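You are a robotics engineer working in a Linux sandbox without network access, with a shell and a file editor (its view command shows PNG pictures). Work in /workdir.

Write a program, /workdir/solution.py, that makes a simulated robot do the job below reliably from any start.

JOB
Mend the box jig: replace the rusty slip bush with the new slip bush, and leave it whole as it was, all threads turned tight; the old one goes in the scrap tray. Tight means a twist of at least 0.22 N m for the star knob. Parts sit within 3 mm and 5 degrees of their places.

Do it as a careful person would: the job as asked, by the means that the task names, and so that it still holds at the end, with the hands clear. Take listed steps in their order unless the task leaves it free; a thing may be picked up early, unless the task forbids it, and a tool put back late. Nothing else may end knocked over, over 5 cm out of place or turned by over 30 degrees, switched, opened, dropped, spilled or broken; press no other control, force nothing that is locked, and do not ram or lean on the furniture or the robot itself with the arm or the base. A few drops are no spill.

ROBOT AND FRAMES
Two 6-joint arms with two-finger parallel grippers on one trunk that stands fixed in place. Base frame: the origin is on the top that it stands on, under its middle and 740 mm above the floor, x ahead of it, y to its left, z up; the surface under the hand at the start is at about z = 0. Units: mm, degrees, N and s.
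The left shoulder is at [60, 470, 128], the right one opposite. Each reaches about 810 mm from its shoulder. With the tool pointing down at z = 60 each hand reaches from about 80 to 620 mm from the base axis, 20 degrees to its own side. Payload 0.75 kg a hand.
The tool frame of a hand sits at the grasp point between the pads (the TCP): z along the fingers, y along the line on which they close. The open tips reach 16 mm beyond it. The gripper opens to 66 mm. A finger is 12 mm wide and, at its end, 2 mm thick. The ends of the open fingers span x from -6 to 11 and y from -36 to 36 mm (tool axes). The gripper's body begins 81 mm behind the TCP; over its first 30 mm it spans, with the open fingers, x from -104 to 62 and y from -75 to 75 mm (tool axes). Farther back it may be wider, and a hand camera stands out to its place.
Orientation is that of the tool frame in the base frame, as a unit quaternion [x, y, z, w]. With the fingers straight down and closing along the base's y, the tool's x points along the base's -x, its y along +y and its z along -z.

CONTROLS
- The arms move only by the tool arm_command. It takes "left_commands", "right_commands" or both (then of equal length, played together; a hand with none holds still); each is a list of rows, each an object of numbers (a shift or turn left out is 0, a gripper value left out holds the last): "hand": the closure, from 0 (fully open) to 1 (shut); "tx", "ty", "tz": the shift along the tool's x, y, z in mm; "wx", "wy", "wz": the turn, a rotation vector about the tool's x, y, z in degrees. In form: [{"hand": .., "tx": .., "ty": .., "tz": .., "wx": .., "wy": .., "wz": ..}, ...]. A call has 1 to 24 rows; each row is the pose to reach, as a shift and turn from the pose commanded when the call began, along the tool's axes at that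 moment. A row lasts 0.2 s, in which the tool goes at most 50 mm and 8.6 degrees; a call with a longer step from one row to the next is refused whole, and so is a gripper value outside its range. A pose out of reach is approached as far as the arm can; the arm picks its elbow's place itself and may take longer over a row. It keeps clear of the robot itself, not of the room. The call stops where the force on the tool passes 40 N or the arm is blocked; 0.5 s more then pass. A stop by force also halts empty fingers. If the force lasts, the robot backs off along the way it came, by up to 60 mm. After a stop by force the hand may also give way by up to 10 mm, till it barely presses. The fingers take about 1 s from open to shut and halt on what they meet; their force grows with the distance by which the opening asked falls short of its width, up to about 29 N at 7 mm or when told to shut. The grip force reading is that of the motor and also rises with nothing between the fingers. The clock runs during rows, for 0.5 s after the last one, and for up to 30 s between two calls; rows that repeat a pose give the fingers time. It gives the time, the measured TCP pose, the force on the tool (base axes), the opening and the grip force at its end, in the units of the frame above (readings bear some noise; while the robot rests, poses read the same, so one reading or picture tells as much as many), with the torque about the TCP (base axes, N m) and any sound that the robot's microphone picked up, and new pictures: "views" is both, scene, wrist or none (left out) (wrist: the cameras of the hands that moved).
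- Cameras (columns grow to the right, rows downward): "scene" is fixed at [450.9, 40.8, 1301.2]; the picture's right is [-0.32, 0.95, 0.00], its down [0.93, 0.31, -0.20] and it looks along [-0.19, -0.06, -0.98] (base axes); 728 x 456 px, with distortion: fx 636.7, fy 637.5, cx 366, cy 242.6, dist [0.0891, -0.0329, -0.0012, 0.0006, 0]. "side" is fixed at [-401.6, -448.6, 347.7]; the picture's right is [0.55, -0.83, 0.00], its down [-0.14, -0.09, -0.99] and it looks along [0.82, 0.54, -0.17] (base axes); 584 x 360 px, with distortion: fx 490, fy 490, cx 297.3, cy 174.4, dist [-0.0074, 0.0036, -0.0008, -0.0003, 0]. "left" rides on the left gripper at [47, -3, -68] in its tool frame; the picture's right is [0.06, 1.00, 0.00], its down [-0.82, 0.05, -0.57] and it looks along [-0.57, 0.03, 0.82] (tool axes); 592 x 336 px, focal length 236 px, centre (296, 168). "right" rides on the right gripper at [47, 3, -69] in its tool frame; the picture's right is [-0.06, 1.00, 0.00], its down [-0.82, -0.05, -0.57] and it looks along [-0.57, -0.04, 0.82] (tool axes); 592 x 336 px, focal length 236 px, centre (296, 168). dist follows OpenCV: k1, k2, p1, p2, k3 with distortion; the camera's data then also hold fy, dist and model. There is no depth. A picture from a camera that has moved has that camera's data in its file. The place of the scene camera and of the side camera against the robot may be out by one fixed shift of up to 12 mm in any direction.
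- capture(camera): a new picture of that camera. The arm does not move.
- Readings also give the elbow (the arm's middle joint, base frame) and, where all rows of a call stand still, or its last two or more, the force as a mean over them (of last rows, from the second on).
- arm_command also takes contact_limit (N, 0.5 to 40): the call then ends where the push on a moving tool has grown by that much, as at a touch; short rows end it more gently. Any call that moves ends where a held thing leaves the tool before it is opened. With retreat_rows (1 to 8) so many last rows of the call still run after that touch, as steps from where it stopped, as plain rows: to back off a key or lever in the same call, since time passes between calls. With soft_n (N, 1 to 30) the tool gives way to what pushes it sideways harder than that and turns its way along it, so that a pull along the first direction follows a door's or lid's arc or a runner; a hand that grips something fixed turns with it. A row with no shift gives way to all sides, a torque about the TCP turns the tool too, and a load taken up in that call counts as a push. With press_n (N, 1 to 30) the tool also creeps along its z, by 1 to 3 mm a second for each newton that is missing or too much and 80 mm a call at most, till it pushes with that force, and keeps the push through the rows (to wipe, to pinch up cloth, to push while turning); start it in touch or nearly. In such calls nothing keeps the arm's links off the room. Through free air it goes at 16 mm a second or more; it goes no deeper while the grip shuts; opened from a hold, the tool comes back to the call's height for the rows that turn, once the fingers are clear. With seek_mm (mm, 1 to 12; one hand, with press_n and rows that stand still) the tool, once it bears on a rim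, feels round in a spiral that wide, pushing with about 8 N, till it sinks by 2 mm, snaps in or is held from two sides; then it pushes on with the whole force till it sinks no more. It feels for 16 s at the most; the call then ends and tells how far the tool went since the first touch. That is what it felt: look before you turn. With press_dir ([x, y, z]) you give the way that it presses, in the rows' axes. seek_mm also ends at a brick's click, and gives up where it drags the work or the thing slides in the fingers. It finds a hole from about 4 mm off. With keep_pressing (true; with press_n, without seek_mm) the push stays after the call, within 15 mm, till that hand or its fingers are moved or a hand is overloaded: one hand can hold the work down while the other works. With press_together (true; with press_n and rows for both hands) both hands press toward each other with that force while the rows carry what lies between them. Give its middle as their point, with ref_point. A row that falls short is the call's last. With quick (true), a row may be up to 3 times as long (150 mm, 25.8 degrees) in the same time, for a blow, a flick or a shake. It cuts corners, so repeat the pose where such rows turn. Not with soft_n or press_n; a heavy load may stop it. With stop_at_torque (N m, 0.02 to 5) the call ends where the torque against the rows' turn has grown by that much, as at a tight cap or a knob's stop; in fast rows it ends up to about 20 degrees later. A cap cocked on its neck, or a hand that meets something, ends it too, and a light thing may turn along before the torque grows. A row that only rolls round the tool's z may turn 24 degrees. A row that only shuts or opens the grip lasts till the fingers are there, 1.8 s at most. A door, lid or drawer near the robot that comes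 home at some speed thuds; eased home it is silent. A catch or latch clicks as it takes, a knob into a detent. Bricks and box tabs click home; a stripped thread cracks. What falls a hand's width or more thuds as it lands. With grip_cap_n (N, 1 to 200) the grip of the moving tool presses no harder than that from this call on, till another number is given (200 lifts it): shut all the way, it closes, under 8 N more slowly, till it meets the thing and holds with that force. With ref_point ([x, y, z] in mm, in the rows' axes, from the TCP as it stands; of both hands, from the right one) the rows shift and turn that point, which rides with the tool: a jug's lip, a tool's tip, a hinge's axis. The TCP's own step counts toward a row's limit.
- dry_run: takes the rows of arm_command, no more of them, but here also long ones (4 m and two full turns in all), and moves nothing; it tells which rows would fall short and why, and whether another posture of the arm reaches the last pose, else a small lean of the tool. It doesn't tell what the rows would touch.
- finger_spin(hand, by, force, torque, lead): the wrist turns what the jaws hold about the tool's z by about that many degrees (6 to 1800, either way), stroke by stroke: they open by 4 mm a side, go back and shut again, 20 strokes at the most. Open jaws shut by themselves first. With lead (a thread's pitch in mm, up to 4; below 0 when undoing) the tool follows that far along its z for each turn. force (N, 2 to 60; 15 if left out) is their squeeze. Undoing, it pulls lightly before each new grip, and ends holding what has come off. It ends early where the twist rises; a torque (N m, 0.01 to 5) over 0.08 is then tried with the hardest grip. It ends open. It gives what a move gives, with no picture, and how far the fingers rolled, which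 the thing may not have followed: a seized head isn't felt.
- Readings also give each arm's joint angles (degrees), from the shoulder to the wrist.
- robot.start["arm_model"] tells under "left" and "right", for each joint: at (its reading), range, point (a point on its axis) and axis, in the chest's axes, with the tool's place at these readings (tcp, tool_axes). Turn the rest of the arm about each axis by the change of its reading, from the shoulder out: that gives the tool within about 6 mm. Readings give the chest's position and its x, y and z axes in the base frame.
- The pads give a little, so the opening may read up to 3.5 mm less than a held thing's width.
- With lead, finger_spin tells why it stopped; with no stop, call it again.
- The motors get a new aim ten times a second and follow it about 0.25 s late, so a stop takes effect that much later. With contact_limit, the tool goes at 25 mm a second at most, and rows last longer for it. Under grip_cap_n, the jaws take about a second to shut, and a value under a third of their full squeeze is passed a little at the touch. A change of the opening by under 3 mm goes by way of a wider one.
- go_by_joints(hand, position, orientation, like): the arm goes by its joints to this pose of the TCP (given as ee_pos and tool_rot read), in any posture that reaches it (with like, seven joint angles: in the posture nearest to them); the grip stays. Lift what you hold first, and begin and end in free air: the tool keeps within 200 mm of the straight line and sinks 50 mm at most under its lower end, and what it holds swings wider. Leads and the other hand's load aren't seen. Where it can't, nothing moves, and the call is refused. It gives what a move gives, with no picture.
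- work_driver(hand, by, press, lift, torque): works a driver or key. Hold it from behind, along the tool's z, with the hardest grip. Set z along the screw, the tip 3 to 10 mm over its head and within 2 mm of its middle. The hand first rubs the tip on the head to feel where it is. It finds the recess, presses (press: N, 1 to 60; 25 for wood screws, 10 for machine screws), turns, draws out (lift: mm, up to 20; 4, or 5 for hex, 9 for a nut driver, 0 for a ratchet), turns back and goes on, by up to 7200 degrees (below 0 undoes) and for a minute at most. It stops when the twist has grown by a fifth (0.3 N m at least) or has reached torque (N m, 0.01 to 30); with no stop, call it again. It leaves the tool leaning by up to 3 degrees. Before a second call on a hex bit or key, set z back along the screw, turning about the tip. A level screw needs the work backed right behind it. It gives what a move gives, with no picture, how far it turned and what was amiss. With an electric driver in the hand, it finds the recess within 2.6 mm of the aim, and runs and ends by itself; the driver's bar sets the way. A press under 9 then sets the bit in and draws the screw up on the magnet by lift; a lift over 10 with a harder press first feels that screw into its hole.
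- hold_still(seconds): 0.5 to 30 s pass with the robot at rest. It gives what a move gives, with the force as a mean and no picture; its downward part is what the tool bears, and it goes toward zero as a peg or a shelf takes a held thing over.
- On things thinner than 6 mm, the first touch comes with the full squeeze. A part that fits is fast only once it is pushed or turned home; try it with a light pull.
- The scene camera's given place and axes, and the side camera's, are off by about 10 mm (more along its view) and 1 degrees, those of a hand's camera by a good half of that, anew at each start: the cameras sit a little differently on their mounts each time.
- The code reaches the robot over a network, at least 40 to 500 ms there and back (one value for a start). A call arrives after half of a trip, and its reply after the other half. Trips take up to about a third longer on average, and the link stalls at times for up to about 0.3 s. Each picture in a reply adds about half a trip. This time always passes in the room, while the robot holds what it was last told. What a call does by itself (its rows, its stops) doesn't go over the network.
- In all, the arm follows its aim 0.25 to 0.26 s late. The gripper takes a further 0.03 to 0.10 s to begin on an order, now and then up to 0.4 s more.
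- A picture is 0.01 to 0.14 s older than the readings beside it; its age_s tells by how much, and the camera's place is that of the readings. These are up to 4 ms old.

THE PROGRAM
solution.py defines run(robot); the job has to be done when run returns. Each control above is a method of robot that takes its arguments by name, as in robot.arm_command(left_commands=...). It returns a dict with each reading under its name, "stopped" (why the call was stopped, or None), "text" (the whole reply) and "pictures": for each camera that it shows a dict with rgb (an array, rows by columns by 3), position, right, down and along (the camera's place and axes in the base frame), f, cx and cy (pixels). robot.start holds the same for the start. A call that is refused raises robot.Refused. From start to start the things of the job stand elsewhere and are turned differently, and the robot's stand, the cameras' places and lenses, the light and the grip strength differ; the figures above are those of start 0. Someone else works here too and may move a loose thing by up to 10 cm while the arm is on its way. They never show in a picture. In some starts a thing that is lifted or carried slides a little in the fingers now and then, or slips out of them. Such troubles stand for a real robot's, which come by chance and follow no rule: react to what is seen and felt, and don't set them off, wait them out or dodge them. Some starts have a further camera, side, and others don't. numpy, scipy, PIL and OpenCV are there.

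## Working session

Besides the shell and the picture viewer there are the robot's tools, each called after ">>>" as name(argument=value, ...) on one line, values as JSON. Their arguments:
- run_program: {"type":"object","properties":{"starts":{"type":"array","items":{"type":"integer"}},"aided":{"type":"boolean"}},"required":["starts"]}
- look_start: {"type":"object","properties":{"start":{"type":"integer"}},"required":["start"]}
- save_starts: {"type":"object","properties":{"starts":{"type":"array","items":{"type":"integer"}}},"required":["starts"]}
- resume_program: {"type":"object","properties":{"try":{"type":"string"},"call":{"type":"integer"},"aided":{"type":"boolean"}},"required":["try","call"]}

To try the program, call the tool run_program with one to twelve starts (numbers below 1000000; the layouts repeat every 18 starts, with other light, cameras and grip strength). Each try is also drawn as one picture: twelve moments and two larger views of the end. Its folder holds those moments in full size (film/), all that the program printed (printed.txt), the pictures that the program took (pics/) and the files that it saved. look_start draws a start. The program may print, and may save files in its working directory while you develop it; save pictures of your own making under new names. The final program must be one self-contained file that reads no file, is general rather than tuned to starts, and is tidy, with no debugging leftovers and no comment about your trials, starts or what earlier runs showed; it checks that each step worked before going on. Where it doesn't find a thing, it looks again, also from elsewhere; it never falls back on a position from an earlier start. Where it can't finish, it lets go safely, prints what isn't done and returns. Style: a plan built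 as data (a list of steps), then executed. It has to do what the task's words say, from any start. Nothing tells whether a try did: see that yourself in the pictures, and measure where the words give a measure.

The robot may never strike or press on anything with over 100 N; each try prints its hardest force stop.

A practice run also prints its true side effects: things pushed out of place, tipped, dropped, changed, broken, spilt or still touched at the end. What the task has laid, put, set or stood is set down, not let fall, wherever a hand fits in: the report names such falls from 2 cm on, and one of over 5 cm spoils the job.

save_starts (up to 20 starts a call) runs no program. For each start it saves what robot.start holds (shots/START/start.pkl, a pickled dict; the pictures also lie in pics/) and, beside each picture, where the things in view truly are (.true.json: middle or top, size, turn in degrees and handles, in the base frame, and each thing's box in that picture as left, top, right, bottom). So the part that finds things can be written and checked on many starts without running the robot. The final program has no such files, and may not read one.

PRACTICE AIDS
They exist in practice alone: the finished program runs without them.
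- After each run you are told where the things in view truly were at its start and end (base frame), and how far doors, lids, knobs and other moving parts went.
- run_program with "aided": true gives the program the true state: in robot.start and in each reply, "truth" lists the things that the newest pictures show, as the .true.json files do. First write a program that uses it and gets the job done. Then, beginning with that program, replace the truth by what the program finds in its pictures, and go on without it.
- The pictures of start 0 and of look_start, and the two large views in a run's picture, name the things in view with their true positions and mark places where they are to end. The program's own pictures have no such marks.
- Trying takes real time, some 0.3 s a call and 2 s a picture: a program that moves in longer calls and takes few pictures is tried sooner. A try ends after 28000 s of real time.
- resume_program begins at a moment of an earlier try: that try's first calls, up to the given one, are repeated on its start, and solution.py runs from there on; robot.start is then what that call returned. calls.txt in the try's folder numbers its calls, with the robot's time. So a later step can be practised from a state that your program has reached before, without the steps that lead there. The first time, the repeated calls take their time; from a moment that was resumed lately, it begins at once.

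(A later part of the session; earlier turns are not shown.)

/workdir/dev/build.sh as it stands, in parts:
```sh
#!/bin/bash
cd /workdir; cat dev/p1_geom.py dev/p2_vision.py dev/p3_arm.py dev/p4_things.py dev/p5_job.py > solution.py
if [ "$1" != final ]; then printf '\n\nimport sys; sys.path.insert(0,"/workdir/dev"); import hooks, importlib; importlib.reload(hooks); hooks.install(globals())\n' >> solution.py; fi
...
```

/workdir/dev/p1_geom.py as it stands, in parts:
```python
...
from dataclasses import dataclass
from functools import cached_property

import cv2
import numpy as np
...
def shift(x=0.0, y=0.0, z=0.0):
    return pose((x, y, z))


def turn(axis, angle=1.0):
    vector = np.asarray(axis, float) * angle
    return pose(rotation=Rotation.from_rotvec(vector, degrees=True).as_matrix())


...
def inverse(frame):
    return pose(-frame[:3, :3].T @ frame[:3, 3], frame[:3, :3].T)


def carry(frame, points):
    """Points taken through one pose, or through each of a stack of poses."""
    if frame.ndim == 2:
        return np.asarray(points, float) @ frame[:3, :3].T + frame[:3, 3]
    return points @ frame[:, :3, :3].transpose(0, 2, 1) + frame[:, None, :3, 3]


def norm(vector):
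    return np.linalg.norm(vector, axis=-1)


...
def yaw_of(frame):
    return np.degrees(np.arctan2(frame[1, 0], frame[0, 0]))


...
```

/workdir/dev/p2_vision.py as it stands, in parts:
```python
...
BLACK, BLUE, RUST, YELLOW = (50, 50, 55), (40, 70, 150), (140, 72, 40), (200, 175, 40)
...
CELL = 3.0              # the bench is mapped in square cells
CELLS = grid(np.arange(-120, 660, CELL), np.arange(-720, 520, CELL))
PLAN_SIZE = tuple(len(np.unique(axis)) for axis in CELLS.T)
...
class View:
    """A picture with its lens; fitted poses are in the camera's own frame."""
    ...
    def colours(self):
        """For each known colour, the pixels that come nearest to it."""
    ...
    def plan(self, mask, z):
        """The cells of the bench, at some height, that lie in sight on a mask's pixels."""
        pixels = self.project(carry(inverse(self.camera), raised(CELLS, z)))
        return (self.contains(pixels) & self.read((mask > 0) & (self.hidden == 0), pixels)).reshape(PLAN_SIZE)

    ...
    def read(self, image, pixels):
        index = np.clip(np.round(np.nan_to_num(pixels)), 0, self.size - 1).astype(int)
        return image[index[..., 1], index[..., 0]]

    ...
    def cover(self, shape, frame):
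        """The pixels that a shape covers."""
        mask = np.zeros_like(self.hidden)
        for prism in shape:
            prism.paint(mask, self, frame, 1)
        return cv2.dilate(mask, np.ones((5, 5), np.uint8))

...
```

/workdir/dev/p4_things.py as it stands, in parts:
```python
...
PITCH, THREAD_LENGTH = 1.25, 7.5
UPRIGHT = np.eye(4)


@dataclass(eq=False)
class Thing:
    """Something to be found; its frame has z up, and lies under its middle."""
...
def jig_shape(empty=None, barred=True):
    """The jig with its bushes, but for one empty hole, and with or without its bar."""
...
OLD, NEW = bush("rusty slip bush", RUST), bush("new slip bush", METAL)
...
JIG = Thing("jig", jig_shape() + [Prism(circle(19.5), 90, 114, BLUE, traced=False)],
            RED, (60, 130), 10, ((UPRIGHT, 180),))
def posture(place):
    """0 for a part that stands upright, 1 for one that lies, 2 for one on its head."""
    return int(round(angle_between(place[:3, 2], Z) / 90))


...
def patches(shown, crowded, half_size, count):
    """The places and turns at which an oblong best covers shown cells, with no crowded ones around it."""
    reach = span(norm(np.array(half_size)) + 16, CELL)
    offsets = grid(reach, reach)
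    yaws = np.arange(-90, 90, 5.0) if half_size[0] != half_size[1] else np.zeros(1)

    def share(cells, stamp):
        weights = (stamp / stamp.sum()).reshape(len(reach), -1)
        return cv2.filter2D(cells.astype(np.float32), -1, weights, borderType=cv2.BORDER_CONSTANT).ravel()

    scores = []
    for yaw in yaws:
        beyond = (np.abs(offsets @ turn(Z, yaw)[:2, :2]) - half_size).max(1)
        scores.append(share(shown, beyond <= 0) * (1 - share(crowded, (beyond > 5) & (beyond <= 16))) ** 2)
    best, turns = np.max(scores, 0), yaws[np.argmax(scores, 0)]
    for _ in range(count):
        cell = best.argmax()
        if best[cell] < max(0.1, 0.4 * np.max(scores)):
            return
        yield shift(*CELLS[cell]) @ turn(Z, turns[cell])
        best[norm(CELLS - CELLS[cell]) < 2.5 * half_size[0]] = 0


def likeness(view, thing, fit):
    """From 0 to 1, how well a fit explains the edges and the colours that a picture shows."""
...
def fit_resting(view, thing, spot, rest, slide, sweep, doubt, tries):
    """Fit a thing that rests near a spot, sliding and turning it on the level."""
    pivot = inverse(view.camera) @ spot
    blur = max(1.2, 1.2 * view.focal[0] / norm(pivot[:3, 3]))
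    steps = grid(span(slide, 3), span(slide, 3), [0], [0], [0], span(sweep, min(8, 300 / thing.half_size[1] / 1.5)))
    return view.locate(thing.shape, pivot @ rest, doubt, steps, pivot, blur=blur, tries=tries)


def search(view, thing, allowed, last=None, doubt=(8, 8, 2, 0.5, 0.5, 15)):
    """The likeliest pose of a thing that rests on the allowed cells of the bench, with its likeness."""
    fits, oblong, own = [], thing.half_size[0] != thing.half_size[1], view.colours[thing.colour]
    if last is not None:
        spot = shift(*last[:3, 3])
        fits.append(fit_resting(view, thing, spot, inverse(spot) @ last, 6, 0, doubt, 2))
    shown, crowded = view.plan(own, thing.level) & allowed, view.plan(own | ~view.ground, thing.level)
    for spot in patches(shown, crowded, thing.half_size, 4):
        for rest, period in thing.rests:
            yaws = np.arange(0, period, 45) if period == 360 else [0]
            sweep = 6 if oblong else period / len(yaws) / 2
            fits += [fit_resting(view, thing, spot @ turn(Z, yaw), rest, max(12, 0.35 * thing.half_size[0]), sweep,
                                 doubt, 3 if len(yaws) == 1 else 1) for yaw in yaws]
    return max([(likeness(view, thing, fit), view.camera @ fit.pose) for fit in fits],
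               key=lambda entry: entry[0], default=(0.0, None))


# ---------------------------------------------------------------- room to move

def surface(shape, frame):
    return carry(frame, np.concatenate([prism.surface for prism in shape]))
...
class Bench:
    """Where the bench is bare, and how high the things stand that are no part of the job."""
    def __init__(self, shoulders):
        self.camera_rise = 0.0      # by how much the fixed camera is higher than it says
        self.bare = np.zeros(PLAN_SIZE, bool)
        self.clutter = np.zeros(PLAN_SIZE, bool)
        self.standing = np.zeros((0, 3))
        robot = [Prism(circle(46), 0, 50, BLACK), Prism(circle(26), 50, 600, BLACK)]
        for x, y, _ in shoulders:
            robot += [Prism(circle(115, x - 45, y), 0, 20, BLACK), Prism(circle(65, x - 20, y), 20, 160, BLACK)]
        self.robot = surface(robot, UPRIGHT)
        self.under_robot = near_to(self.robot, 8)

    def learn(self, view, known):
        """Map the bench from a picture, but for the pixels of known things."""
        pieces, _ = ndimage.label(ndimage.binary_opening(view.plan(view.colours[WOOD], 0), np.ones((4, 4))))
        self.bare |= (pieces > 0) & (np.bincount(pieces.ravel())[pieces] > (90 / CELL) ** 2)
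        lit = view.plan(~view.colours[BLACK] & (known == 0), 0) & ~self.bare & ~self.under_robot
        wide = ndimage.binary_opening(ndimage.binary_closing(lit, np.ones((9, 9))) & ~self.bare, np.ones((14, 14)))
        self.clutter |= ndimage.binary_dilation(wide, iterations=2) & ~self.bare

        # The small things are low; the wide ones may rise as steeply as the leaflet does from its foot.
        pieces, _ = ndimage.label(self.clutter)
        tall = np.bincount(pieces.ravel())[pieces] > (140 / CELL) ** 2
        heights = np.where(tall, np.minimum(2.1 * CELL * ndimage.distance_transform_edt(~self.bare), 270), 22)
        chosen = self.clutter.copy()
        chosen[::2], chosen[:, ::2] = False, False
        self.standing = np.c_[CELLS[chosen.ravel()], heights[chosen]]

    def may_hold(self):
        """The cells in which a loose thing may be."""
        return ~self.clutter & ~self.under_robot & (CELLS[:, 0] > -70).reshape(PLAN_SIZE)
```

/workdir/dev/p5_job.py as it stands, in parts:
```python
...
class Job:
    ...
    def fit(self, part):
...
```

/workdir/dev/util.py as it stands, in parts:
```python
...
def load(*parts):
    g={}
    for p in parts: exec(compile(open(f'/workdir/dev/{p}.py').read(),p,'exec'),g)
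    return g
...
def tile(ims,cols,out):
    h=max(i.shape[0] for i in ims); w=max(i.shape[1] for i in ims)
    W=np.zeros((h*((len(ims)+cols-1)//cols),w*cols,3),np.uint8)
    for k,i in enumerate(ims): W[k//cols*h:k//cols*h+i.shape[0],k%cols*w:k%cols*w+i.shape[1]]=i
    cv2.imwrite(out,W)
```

```bash
cd /workdir; cat > dev/brief.sh <<'E'
#!/bin/bash
for d in "$@"; do echo "== $d"; grep -E "STATE|SLIDE|MOVED|PRINT|!!|seek |TEXT|Traceback|Error|pick .*=> False|^ *=> False|^ *find " $d/dbg.txt | grep -v "torque grew\|TEXT the .* tool went" | sed 's/^ *//' | cut -c1-170; done
E
chmod +x dev/brief.sh; dev/brief.sh runs/013_start{1,2,4}; for s in 1 4; do tail -32 runs/013_start$s/dbg.txt | grep "roll\|=> " | cut -c1-150; done; grep -A8 "^fit new" runs/013_start2/dbg.txt | head -12 | cut -c1-200; head -10 runs/013_start2/dbg.txt | grep search
```

```text
== runs/013_start1
STATE 0 after call 0 real 0 cpu 0 clock 0.0
STATE 1 after call 5 real 13 cpu 4 clock 9.3
MOVED star knob [  0.   0. 109.] -> [  0.   2. 114.] tilt 1 call 67
MOVED star knob [  0.   2. 114.] -> [  1.   2. 122.] tilt 2 call 68
STATE 2 after call 70 real 172 cpu 7 clock 169.3
STATE 3 after call 77 real 189 cpu 8 clock 183.4
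STATE 4 after call 91 real 227 cpu 11 clock 211.0
STATE 5 after call 95 real 238 cpu 11 clock 222.1
STATE 6 after call 118 real 298 cpu 18 clock 268.1
STATE 7 after call 141 real 357 cpu 23 clock 313.8
STATE 8 after call 164 real 422 cpu 26 clock 355.4
STATE 9 after call 183 real 477 cpu 29 clock 394.7
STATE 10 after call 243 real 686 cpu 31 clock 553.2
PRINT The jig is mended.
== runs/013_start2
STATE 0 after call 0 real 0 cpu 0 clock 0.0
STATE 1 after call 5 real 13 cpu 4 clock 8.3
MOVED star knob [  0.   0. 110.] -> [  1.   2. 116.] tilt 1 call 67
STATE 2 after call 69 real 158 cpu 7 clock 151.8
STATE 3 after call 76 real 173 cpu 8 clock 162.8
STATE 4 after call 92 real 203 cpu 10 clock 187.7
STATE 5 after call 96 real 212 cpu 10 clock 197.4
STATE 6 after call 122 real 270 cpu 17 clock 241.1
find new slip bush 
=> False None TRUE ([-7.0, -290.0, 18.0], 78.0, 0)
=> False None TRUE ([-7.0, -290.0, 18.0], 78.0, 0)
=> False None TRUE ([-7.0, -290.0, 18.0], 78.0, 0)
=> False None TRUE ([-7.0, -290.0, 18.0], 78.0, 0)
=> False None TRUE ([-7.0, -290.0, 18.0], 78.0, 0)
=> False None TRUE ([-7.0, -290.0, 18.0], 78.0, 0)
=> False None TRUE ([-7.0, -290.0, 18.0], 78.0, 0)
!! fetch Trouble('no hand can get at the new slip bush')
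!! fit Trouble('no hand can get at the new slip bush')
PRINT Trying to fit the new bush: no hand can get at the new slip bush.
STATE 6 after call 151 real 362 cpu 33 clock 312.3
!! fetch Trouble('no hand can get at the new slip bush')
!! fit Trouble('no hand can get at the new slip bush')
PRINT Trying to fit the new bush: no hand can get at the new slip bush.
STATE 6 after call 151 real 363 cpu 34 clock 312.3
!! fetch Trouble('no hand can get at the new slip bush')
!! fit Trouble('no hand can get at the new slip bush')
PRINT Trying to fit the new bush: no hand can get at the new slip bush.
STATE 6 after call 151 real 364 cpu 35 clock 312.3
!! fetch Trouble('no hand can get at the new slip bush')
!! fit Trouble('no hand can get at the new slip bush')
PRINT Trying to fit the new bush: no hand can get at the new slip bush.
PRINT Not done: fit the new bush; put the keeper bar back; start the star knob on its thread; turn the star knob tight; take the hands clear.
== runs/013_start4
STATE 0 after call 0 real 0 cpu 0 clock 0.0
STATE 1 after call 5 real 11 cpu 3 clock 8.3
MOVED star knob [  1.   0. 112.] -> [  0.  -1. 117.] tilt 1 call 71
STATE 2 after call 73 real 174 cpu 7 clock 165.1
STATE 3 after call 80 real 189 cpu 8 clock 176.0
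SLIDE? keeper bar [-4.68  3.69  9.51] -> [-5.11  2.71 12.81] tilt 0 -> 1
STATE 4 after call 94 real 221 cpu 10 clock 200.7
STATE 5 after call 97 real 228 cpu 10 clock 207.4
STATE 6 after call 122 real 283 cpu 17 clock 251.5
SLIDE? new slip bush [ 0.09 -0.29 17.55] -> [ 2.83  0.42 18.58] tilt 1 -> 1
STATE 7 after call 145 real 338 cpu 22 clock 293.2
seek 7  => #166 r v[-1.9  2.4 96.4 90.   0.6] op 21.9 F[1.5, 1.9, 2.1] Tz -0.01 STOP stopped in row 3 (right hand): it sank and bears again, or is held from two sides; th
STATE 8 after call 171 real 395 cpu 25 clock 329.0
seek 7  => #189 r v[ -1.1  -0.5 119.3 107.7   0.5] op 33.3 F[-1.4, -1.3, 0.5] Tz -0.02 STOP stopped in row 3 (right hand): it sank and bears again, or is held from two si
SLIDE? star knob [-0.07 -1.24 10.32] -> [0.86 0.91 9.14] tilt 0 -> 0
STATE 9 after call 194 real 453 cpu 27 clock 369.8
STATE 10 after call 254 real 640 cpu 29 clock 510.1
PRINT The jig is mended.
  roll 288.08 advance=1.00 pace=12.50 stop_at_torque=0.12 => #226 r v[ -0.3   1.  114.1 -71.    0.4] op 33.2 F[1.9, 2.7, -5.6] Tz 0.03
    set_fingers 49.50  => #227 r v[  0.4   1.4 117.6 -71.8   0.2] op 49.3 F[-0.4, -1.4, -2.2] Tz 0.02
    move v[   0.6    0.9  114.6 -142.8    0. ]  => #229 r v[  -0.3    0.4  115.7 -142.8    0.1] op 49.3 F[0.9, 1.3, -0.6] Tz 0.01
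    => True [  0.4   0.9  90.6 -35.8   0.7] TRUE ([0.0, 0.0, 103.0], -179.0, 0)
    set_fingers 0  => #231 r v[  -0.7   -0.2  116.6 -142.8    0.1] op 33.2 F[1.7, 6.1, 0.1] Tz -0.03
  => 0.63
  roll 288.98 advance=1.00 pace=12.50 stop_at_torque=0.12 => #232 r v[  0.3   1.3 116.4  62.8   0.5] op 33.2 F[-0.4, -0.5, 1.6] Tz -0.12 STOP stopped 
  roll 4 advance=0.01 => #234 r v[  0.4   1.4 116.4  59.8   0.5] op 33.2 F[0.0, -1.5, 0.4] Tz 0.2
  roll 4 advance=0.01 => #235 r v[  0.4   1.3 116.4  55.9   0.6] op 33.2 F[0.8, -0.5, 0.6] Tz 0.21
  roll 4 advance=0.01 => #236 r v[  0.5   1.3 116.4  51.9   0.5] op 33.2 F[-0.9, -1.3, 0.1] Tz 0.25
  roll 4 advance=0.01 => #237 r v[  0.6   1.2 116.4  48.    0.6] op 33.2 F[-1.0, -2.1, -3.0] Tz 0.25
  roll 4 advance=0.01 => #238 r v[  0.6   1.2 116.4  44.2   0.6] op 33.2 F[-0.5, -2.1, -1.1] Tz 0.33
  roll 4 advance=0.01 => #239 r v[  0.6   1.2 116.4  40.5   0.5] op 33.2 F[-0.3, -3.0, -0.1] Tz 0.38
  roll 4 advance=0.01 => #240 r v[  0.7   1.1 116.4  36.6   0.5] op 33.2 F[-0.1, -2.8, 0.5] Tz 0.43
    set_fingers 47.20  => #241 r v[  0.5   1.4 117.7  35.2   0.4] op 47.2 F[-1.4, -1.8, 0.0] Tz 0.0
    move v[  0.5   1.4 149.7  35.2   0.4] pace=10 => #242 r v[ -0.3   0.9 149.1  35.2   0.1] op 47.2 F[-2.4, -7.1, -2.3] Tz 0.01
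  => True [  0.2   0.1  90.2 144.2   1. ] TRUE ([0.0, 0.0, 102.0], 0.0, 0)
      move v[-16.6 -53.4 288.   35.2   0.1] v[ 105.3 -528.9  288.     9.8    0. ] v[ 105.3 -528.9  288.     9.8    0. ]  => #244 r v[ 101.  -529.2  28
  roll 289.31 advance=1.00 pace=12.50 stop_at_torque=0.12 => #237 r v[ -0.8  -0.6 113.3 -81.8   0.2] op 33.3 F[-2.7, -3.9, 5.7] Tz -0.01
    set_fingers 49.50  => #238 r v[  0.3   1.6 113.1 -82.    0.5] op 49.3 F[1.0, 1.2, 1.3] Tz 0.04
    move v[  -1.2   -0.5  114.  -153.6    0. ]  => #240 r v[  -2.1   -2.9  115.2 -153.5    0.2] op 49.3 F[2.3, 2.3, -1.1] Tz 0.0
    => True [-1.3 -0.6 89.9 -9.6  0.9] TRUE ([0.0, 0.0, 103.0], 135.0, 0)
    move v[  -1.3   -0.6  113.9 -153.6    0. ] pace=12.00 => #242 r v[  -1.8    0.1  113.3 -153.3    0.1] op 49.3 F[-4.1, -7.7, -2.2] Tz -0.02
    set_fingers 0  => #243 r v[  -0.4   -0.6  113.2 -153.4    0.2] op 33.3 F[-4.7, -8.7, 0.5] Tz -0.02
  => -0.12
  roll 289.18 advance=1.00 pace=12.50 stop_at_torque=0.12 => #244 r v[ -0.8  -0.6 112.2 -55.6   0.3] op 33.3 F[-1.0, 1.1, 3.3] Tz -0.17 STOP stopped i
  roll 4 advance=0.01 => #246 r v[ -0.8  -0.6 112.2 -58.3   0.3] op 33.3 F[2.3, 2.0, 0.1] Tz 0.23
  roll 4 advance=0.01 => #247 r v[ -0.8  -0.5 112.2 -62.4   0.3] op 33.3 F[-1.8, -4.6, -3.0] Tz 0.32
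  roll 4 advance=0.01 => #248 r v[ -0.8  -0.5 112.2 -66.3   0.4] op 33.3 F[2.2, 0.8, -0.4] Tz 0.33
  roll 4 advance=0.01 => #249 r v[ -0.8  -0.5 112.2 -69.8   0.3] op 33.3 F[1.0, 1.7, 0.9] Tz 0.34
  roll 4 advance=0.01 => #250 r v[ -0.8  -0.5 112.2 -73.5   0.3] op 33.3 F[1.8, 2.8, -0.5] Tz 0.38
  roll 4 advance=0.01 => #251 r v[ -0.8  -0.5 112.2 -77.4   0.2] op 33.3 F[2.2, 2.2, 0.8] Tz 0.42
    set_fingers 47.30  => #252 r v[ -0.6  -0.2 112.1 -79.2   0.2] op 47.4 F[1.8, 3.9, 0.1] Tz 0.05
    move v[ -0.6  -0.2 144.1 -79.2   0.2] pace=10 => #253 r v[ -0.7  -0.2 142.9 -79.2   0.1] op 47.4 F[-0.1, -1.1, -2.7] Tz -0.01
  => True [-0.6 -1.8 88.2 67.7  1.2] TRUE ([0.0, 0.0, 102.0], -148.0, 0)
      move v[-28.7 -47.3 288.  -79.1   0.2] v[   3.3 -473.2  288.     8.9    0. ] v[   3.3 -473.2  288.     8.9    0. ]  => #256 r v[   2.2 -474.2  29
fit new slip bush 
  fetch new slip bush _ 
    find new slip bush 
      set_fingers 66.00  => #123 l v[-27.2 265.   77.8 -59.8  13. ] op 65.8 F[-0.8, 0.0, -2.3] Tz 0.03
      travel v[-13.9  48.  200.    0.2   0. ] 
        move v[-27.2 265.  200.  -59.8  13. ] v[-13.9  48.  200.    0.2   0. ] v[-13.9  48.  200.    0.2   0. ]  => #124 l v[-14.   47.6 196.5   0.4   0.4] op 65.8 F[-1.8, 7.6, -2.7] Tz 0.0
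      sight new slip bush 
        pic 27 #125
        learn [ 0.4  -0.11  0.67 -0.4  -0.01 -0.14] (0.86, 552)
--
fit new slip bush 
  fetch new slip bush _ 
  search jig (0.81,[216.  -76.3  19.2  -0.2   0.4])
  search scrap tray (0.92,[-29.7 270.4  -4.9  -0.2   0.4])
  search new slip bush (0.27,[398.4 372.1  12.   65.7  90. ])
```

```bash
cd /workdir; awk '/^fit new/,/^STATE 6 after call 151/' runs/013_start2/dbg.txt | sed 's/^ *//' | grep "search\|pic\|travel\|choose\|overview" | cut -c1-150 | head -50; ls runs/013_start2/pics | grep scene | head; python - <<'E'
import cv2,glob,sys
sys.path.insert(0,'dev'); from util import *
f=sorted(glob.glob('runs/013_start2/pics/*scene.png')); print(f)
log=pickle.load(open('runs/013_start2/log.pkl','rb'))
ims=[cv2.imread(x) for x in f[:2]]+[log[i]['pic']['rgb'][...,::-1] for i in (-1,-2,-3,-4)]
tile(ims,2,'/tmp/m.png')
E
```

```text
travel v[-13.9  48.  200.    0.2   0. ] 
pic 27 #125
search new slip bush (0.26,[365.  290.6  11.9 110.4  90. ])
overview  
travel v[101.8 576.7 288.   -9.8   0. ] left 
search new slip bush (0.27,[422.9 223.8  12.1 -66.6  90. ])
travel v[  3.7  76.3 200.    0.2   0. ] 
pic 28 #130
search new slip bush (0.18,[ 417.2  249.9   12.8 -171.3   90. ])
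travel v[   4.4 -103.7  200.     0.2    0. ] 
pic 29 #133
search new slip bush (0.39,[  -7.7 -290.3    0.3    9.     0.1])
travel v[-132.5 -123.4  200.    85.3    0. ] 
pic 30 #136
search new slip bush (0.34,[-47.1  -1.   12.3  92.9  90. ])
travel v[ 98.3  33.7 200.   59.4   0. ] 
pic 31 #139
search new slip bush (0.20,[309.7 251.8  11.5 103.5  90. ])
travel v[-115.6 -104.1  200.     0.2    0. ] 
pic 32 #142
search new slip bush (0.33,[ -31.3 -264.9   12.2 -175.9   90. ])
travel v[ 124.4 -103.2  200.  -179.8    0. ] 
pic 33 #146
search new slip bush (0.28,[-125.3 -202.4   12.9  -56.4   90. ])
travel v[ 105.5 -423.3  288.    10.2    0. ] right 
travel v[  3.1 256.3 200.    0.2   0. ] 
pic 34 #151
search new slip bush (0.46,[93.6  2.8 -0.1 -1.9  0.1])
choose new slip bush ([  0. -32.  44.  -0.   0.])  => None
choose new slip bush ([-110.9  -17.1    0.     0.2    0. ],[-111.1   30.9    0.     0.2    0. ],[-114.3   75.9    0.     0.2    0. ],[  81.7 -175.4   
choose new slip bush ([  0. -32.  44.  -0.   0.])  => None
choose new slip bush ([-110.9  -17.1    0.     0.2    0. ],[-111.1   30.9    0.     0.2    0. ],[-114.3   75.9    0.     0.2    0. ],[  81.7 -175.4   
choose new slip bush ([  0. -32.  44.  -0.   0.])  => None
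choose new slip bush ([-110.9  -17.1    0.     0.2    0. ],[-111.1   30.9    0.     0.2    0. ],[-114.3   75.9    0.     0.2    0. ],[  81.7 -175.4   
choose new slip bush ([  0. -32.  44.  -0.   0.])  => None
choose new slip bush ([-110.9  -17.1    0.     0.2    0. ],[-111.1   30.9    0.     0.2    0. ],[-114.3   75.9    0.     0.2    0. ],[  81.7 -175.4   
000_scene.json
000_scene.png
006_scene.json
006_scene.png
155_scene.json
155_scene.png
['runs/013_start2/pics/000_scene.png', 'runs/013_start2/pics/006_scene.png', 'runs/013_start2/pics/155_scene.png']
```

View /tmp/m.png

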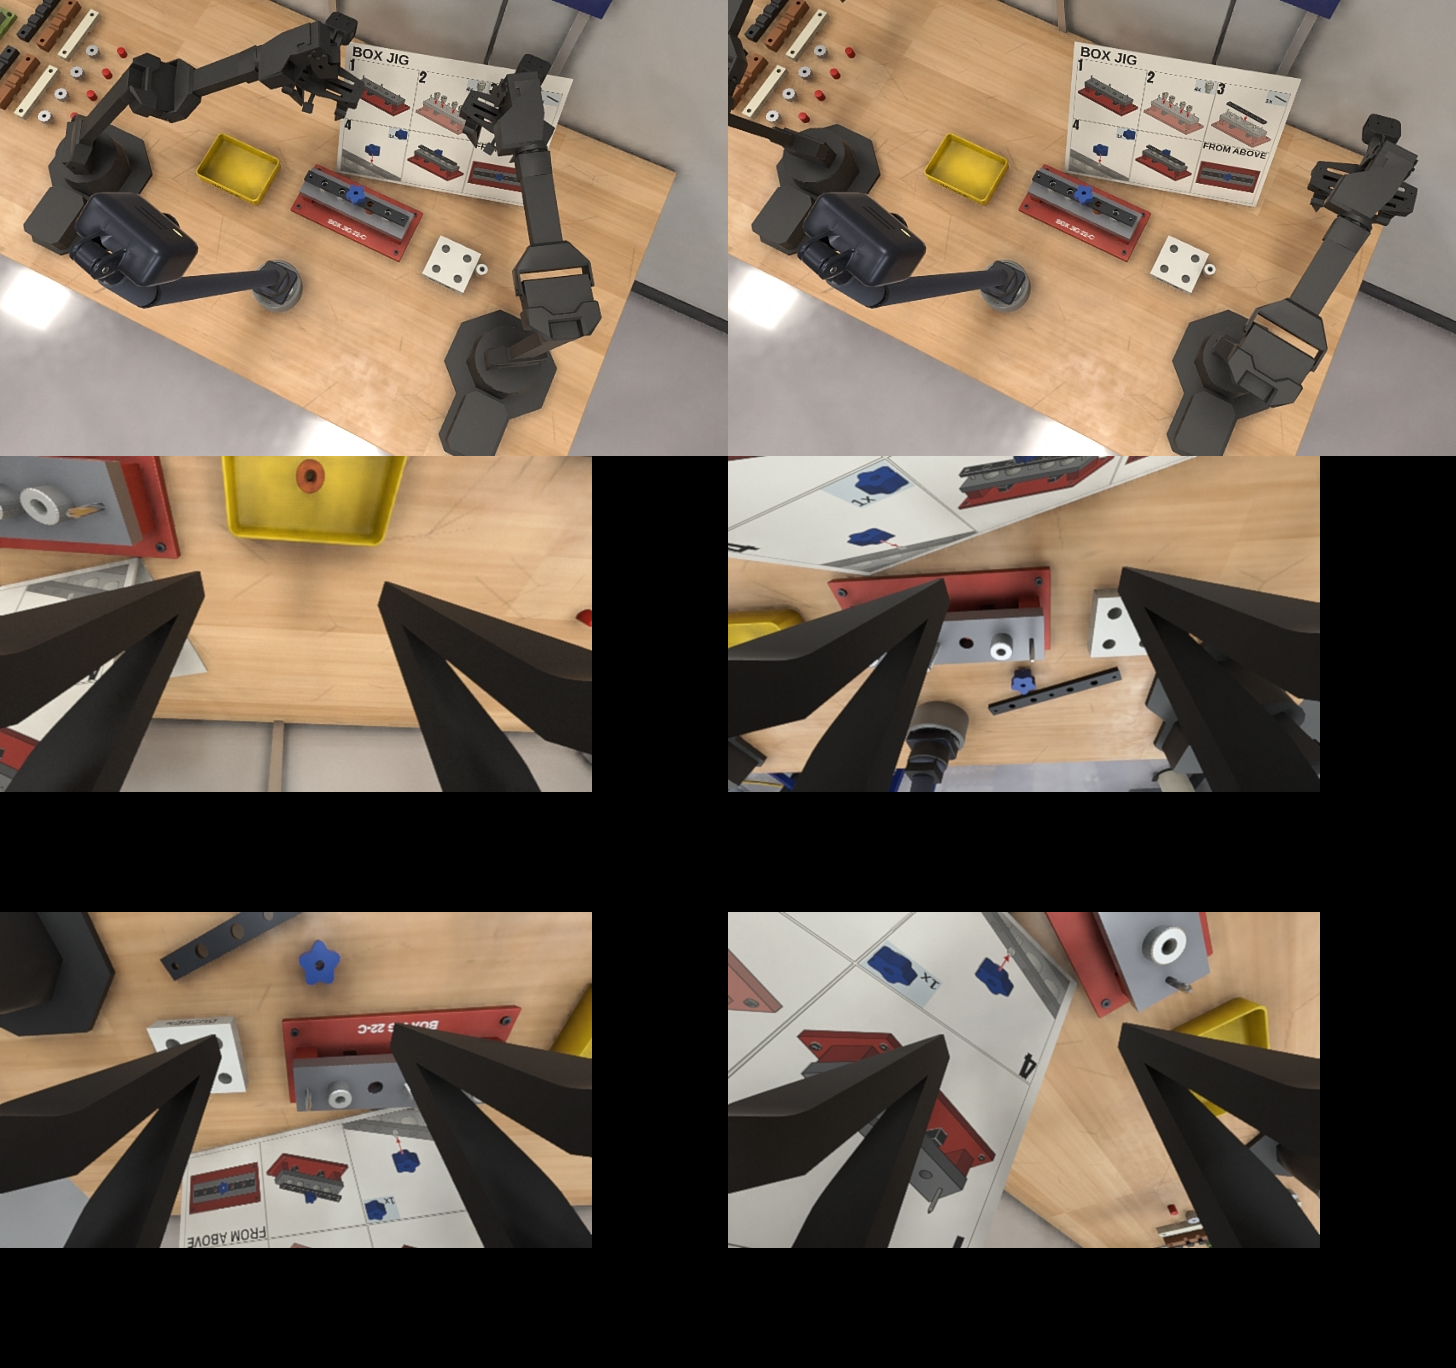

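```bash
cd /workdir; python - <<'E'
p='dev/p4_things.py'; s=open(p).read()
a=s.index("def search("); b=s.index("# ---------------------------------------------------------------- room to move")
s=s[:a]+'''def search(view, thing, allowed, last=None, doubt=(8, 8, 2, 0.5, 0.5, 15)):
    """Sightings of a thing that rests on the allowed cells of the bench, the likeliest first."""
    groups, oblong, own = [], thing.half_size[0] != thing.half_size[1], view.colours[thing.colour]
    if last is not None:
        spot = shift(*last[:3, 3])
        groups.append([fit_resting(view, thing, spot, inverse(spot) @ last, 6, 0, doubt, 2)])
    shown, crowded = view.plan(own, thing.level) & allowed, view.plan(own | ~view.ground, thing.level)
    for spot in patches(shown, crowded, thing.half_size, 3 if oblong else 7):
        groups.append([])
        for rest, period in thing.rests:
            yaws = np.arange(0, period, 45) if period == 360 else [0]
            sweep = 6 if oblong else period / len(yaws) / 2
            groups[-1] += [fit_resting(view, thing, spot @ turn(Z, yaw), rest, max(12, 0.35 * thing.half_size[0]),
                                       sweep, doubt, 3 if len(yaws) == 1 else 1) for yaw in yaws]
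    found = [max((Sighting(likeness(view, thing, fit), view.camera @ fit.pose) for fit in fits), key=by_merit)
             for fits in groups]
    return sorted(found, key=by_merit, reverse=True)


'''+s[b:]
s=s.replace('''UPRIGHT = np.eye(4)
''','''UPRIGHT = np.eye(4)

Sighting = namedtuple("Sighting", "merit place")
by_merit = attrgetter("merit")
''')
s=s.replace("if best[cell] < max(0.1, 0.4 * np.max(scores)):","if best[cell] < max(0.08, 0.25 * np.max(scores)):")
s=s.replace('''        self.clutter = np.zeros(PLAN_SIZE, bool)
''','''        self.tall = np.zeros(PLAN_SIZE, bool)
''')
s=s.replace('''        self.clutter |= ndimage.binary_dilation(wide, iterations=2) & ~self.bare
''','''        clutter = ndimage.binary_dilation(wide, iterations=2) & ~self.bare
''')
s=s.replace('''        pieces, _ = ndimage.label(self.clutter)
        tall = np.bincount(pieces.ravel())[pieces] > (140 / CELL) ** 2
        heights = np.where(tall,''','''        pieces, _ = ndimage.label(clutter)
        self.tall = clutter & (np.bincount(pieces.ravel())[pieces] > (140 / CELL) ** 2)
        heights = np.where(self.tall,''')
s=s.replace('''        chosen = self.clutter.copy()
        chosen[::2], chosen[:, ::2] = False, False
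        self.standing = np.c_[CELLS[chosen.ravel()], heights[chosen]]
''','''        clutter[::2], clutter[:, ::2] = False, False
        self.standing = np.c_[CELLS[clutter.ravel()], heights[clutter]]
''')
s=s.replace("return ~self.clutter & ~self.under_robot","return ~self.tall & ~self.under_robot")
open(p,'w').write(s)
p='dev/p1_geom.py'; s=open(p).read()
s=s.replace("from functools import cached_property\n","from functools import cached_property\nfrom operator import attrgetter\n")
open(p,'w').write(s)
E
cat > dev/t2.py <<'E'
import sys; sys.path.insert(0,'/workdir/dev')
from util import *
g=load('p1_geom','p2_vision','p3_arm','p4_things'); globals().update(g)
from multiprocessing import Pool
def one(s):
    st=pickle.load(open(f'/workdir/shots/{s}/start.pkl','rb')); T=json.load(open(glob.glob(f'/workdir/shots/{s}/pics/*scene.true.json')[0]))
    T=T if isinstance(T,list) else T['things']
    tr={t['name']:t for t in T if 'centre' in t}
    t0=time.process_time(); view=View(st['pictures']['scene'])
    r=search(view,JIG,np.ones(PLAN_SIZE,bool),doubt=(15,15,10,1,1,5)); jig=r[0].place; jm=r[0].merit
    view.camera=shift(z=-jig[2,3])@view.camera; jig=shift(*jig[:2,3])@turn(Z,yaw_of(jig))
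    b=Bench([np.array([60,470,128]),np.array([60,-470,128])]); b.learn(view,view.cover(JIG.shape,inverse(view.camera)@jig)|view.colours[YELLOW])
    allowed=b.may_hold()&~view.plan(view.cover(jig_shape()[1:],inverse(view.camera)@jig),26)
    r=search(view,NEW,allowed)
    K=np.array(tr['star knob']['centre'])*(1,1,0) if 'star knob' in tr else None
    if 'new slip bush' not in tr or K is None: return f'{s} no truth'
    want=np.array(tr['new slip bush']['centre'])-K
    d=[norm(carry(inverse(jig)@x.place,(0,0,18))-want) for x in r]
    k=int(np.argmin(d)) if d else -1
    fal=[(round(x.merit,2),(inverse(jig)@x.place)[:2,3].round().tolist(),posture(x.place)) for x,e in zip(r,d) if e>15][:1]
    return f"{s} jig {jm:.2f} rank {k if d and d[k]<15 else None} merit {r[k].merit if d else 0:.2f} err {d[k] if d else 0:.1f} post {posture(r[k].place) if d else 0}/{tr['new slip bush']['tilt']} false {fal} {time.process_time()-t0:.1f}s"
if __name__=='__main__':
    ss=[int(x) for x in sys.argv[1:]] or sorted(int(x) for x in os.listdir('/workdir/shots'))
    cv2.setNumThreads(1)
    with Pool(2) as p:
        for l in p.imap(one,ss): print(l,flush=True)
E
OMP_NUM_THREADS=1 OPENBLAS_NUM_THREADS=1 python dev/t2.py
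```

```text
0 jig 0.61 rank 0 merit 0.89 err 0.4 post 0/0 false [(np.float64(0.2), [147.0, -576.0], 1)] 4.4s
1 jig 0.80 rank 0 merit 0.61 err 0.7 post 0/0 false [(np.float64(0.2), [390.0, 212.0], 0)] 4.7s
2 jig 0.81 rank 0 merit 0.50 err 0.6 post 0/0 false [(np.float64(0.32), [-57.0, -183.0], 1)] 4.8s
3 jig 0.92 rank 0 merit 0.55 err 5.6 post 1/90 false [(np.float64(0.33), [154.0, -114.0], 1)] 4.9s
4 jig 0.77 rank 0 merit 0.86 err 1.3 post 0/0 false [(np.float64(0.3), [-57.0, -184.0], 1)] 4.8s
5 jig 0.73 rank 0 merit 0.71 err 1.5 post 0/0 false [(np.float64(0.25), [-60.0, -184.0], 1)] 4.5s
6 jig 0.72 rank None merit 0.25 err 70.8 post 1/0 false [(np.float64(0.34), [194.0, -196.0], 1)] 4.6s
7 jig 0.79 rank 0 merit 0.70 err 0.8 post 0/0 false [(np.float64(0.32), [102.0, -139.0], 1)] 4.9s
8 jig 0.85 rank 0 merit 0.82 err 0.5 post 0/0 false [(np.float64(0.37), [22.0, -219.0], 1)] 4.7s
9 jig 0.87 rank 0 merit 0.69 err 0.7 post 0/0 false [(np.float64(0.29), [-35.0, -210.0], 1)] 5.0s
10 jig 0.79 rank 0 merit 0.79 err 1.3 post 0/0 false [(np.float64(0.41), [151.0, -237.0], 1)] 4.9s
11 jig 0.79 rank 0 merit 0.74 err 0.3 post 0/0 false [(np.float64(0.34), [150.0, -197.0], 1)] 4.8s
12 jig 0.86 rank 0 merit 0.69 err 0.6 post 0/0 false [(np.float64(0.39), [168.0, -227.0], 1)] 4.9s
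13 jig 0.85 rank 0 merit 0.57 err 0.8 post 0/0 false [(np.float64(0.25), [-36.0, -211.0], 1)] 4.9s
14 jig 0.90 rank 0 merit 0.47 err 0.6 post 0/0 false [(np.float64(0.33), [196.0, -137.0], 1)] 5.1s
15 jig 0.89 rank 0 merit 0.60 err 1.5 post 0/0 false [(np.float64(0.31), [111.0, -217.0], 1)] 5.1s
16 jig 0.80 rank 0 merit 0.64 err 0.9 post 0/0 false [(np.float64(0.33), [-65.0, -274.0], 1)] 4.8s
17 jig 0.80 rank None merit 0.29 err 102.5 post 1/0 false [(np.float64(0.32), [130.0, -305.0], 1)] 5.1s
18 jig 0.79 rank 0 merit 0.86 err 0.4 post 0/0 false [(np.float64(0.46), [-53.0, -219.0], 1)] 5.0s
19 jig 0.80 rank 0 merit 0.56 err 0.8 post 0/0 false [(np.float64(0.31), [4.0, -216.0], 1)] 5.0s
20 jig 0.82 rank None merit 0.30 err 46.2 post 1/0 false [(np.float64(0.4), [205.0, -318.0], 1)] 5.1s
21 jig 0.88 rank 0 merit 0.43 err 2.8 post 1/90 false [(np.float64(0.35), [111.0, -112.0], 1)] 5.0s
22 jig 0.84 rank 0 merit 0.82 err 2.4 post 0/0 false [(np.float64(0.33), [89.0, -583.0], 1)] 5.1s
23 jig 0.79 rank 0 merit 0.63 err 0.8 post 0/0 false [(np.float64(0.3), [-65.0, -194.0], 1)] 5.0s
24 jig 0.92 rank 0 merit 0.49 err 0.4 post 0/0 false [(np.float64(0.38), [169.0, -222.0], 1)] 4.8s
25 jig 0.87 rank 0 merit 0.60 err 0.4 post 0/0 false [(np.float64(0.29), [103.0, -137.0], 1)] 5.1s
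26 jig 0.81 rank 0 merit 0.54 err 0.4 post 0/0 false [(np.float64(0.3), [24.0, -220.0], 1)] 4.8s
27 jig 0.77 rank 0 merit 0.71 err 1.7 post 0/0 false [(np.float64(0.32), [-33.0, -192.0], 1)] 4.8s
28 jig 0.80 rank 0 merit 0.72 err 0.9 post 0/0 false [(np.float64(0.34), [-36.0, -211.0], 1)] 4.6s
29 jig 0.87 rank 0 merit 0.64 err 0.3 post 0/0 false [(np.float64(0.35), [100.0, 148.0], 1)] 4.6s
30 jig 0.70 rank 0 merit 0.62 err 0.6 post 0/0 false [(np.float64(0.26), [265.0, -222.0], 1)] 4.5s
31 jig 0.91 rank 0 merit 0.52 err 1.3 post 0/0 false [(np.float64(0.42), [322.0, -575.0], 1)] 4.5s
32 jig 0.62 rank 0 merit 0.67 err 0.4 post 0/0 false [(np.float64(0.47), [198.0, 215.0], 1)] 4.2s
33 jig 0.89 rank 0 merit 0.57 err 0.3 post 0/0 false [(np.float64(0.32), [22.0, -187.0], 1)] 4.4s
34 jig 0.86 rank 0 merit 0.63 err 1.7 post 0/0 false [(np.float64(0.29), [-38.0, -211.0], 1)] 4.3s
35 jig 0.78 rank 0 merit 0.88 err 1.0 post 0/0 false [(np.float64(0.37), [-224.0, 43.0], 0)] 4.0s
39 jig 0.83 rank 0 merit 0.40 err 3.0 post 1/90 false [(np.float64(0.3), [-66.0, -274.0], 1)] 4.2s
57 jig 0.87 rank 0 merit 0.44 err 2.8 post 1/90 false [(np.float64(0.36), [-37.0, -211.0], 1)] 4.0s
```

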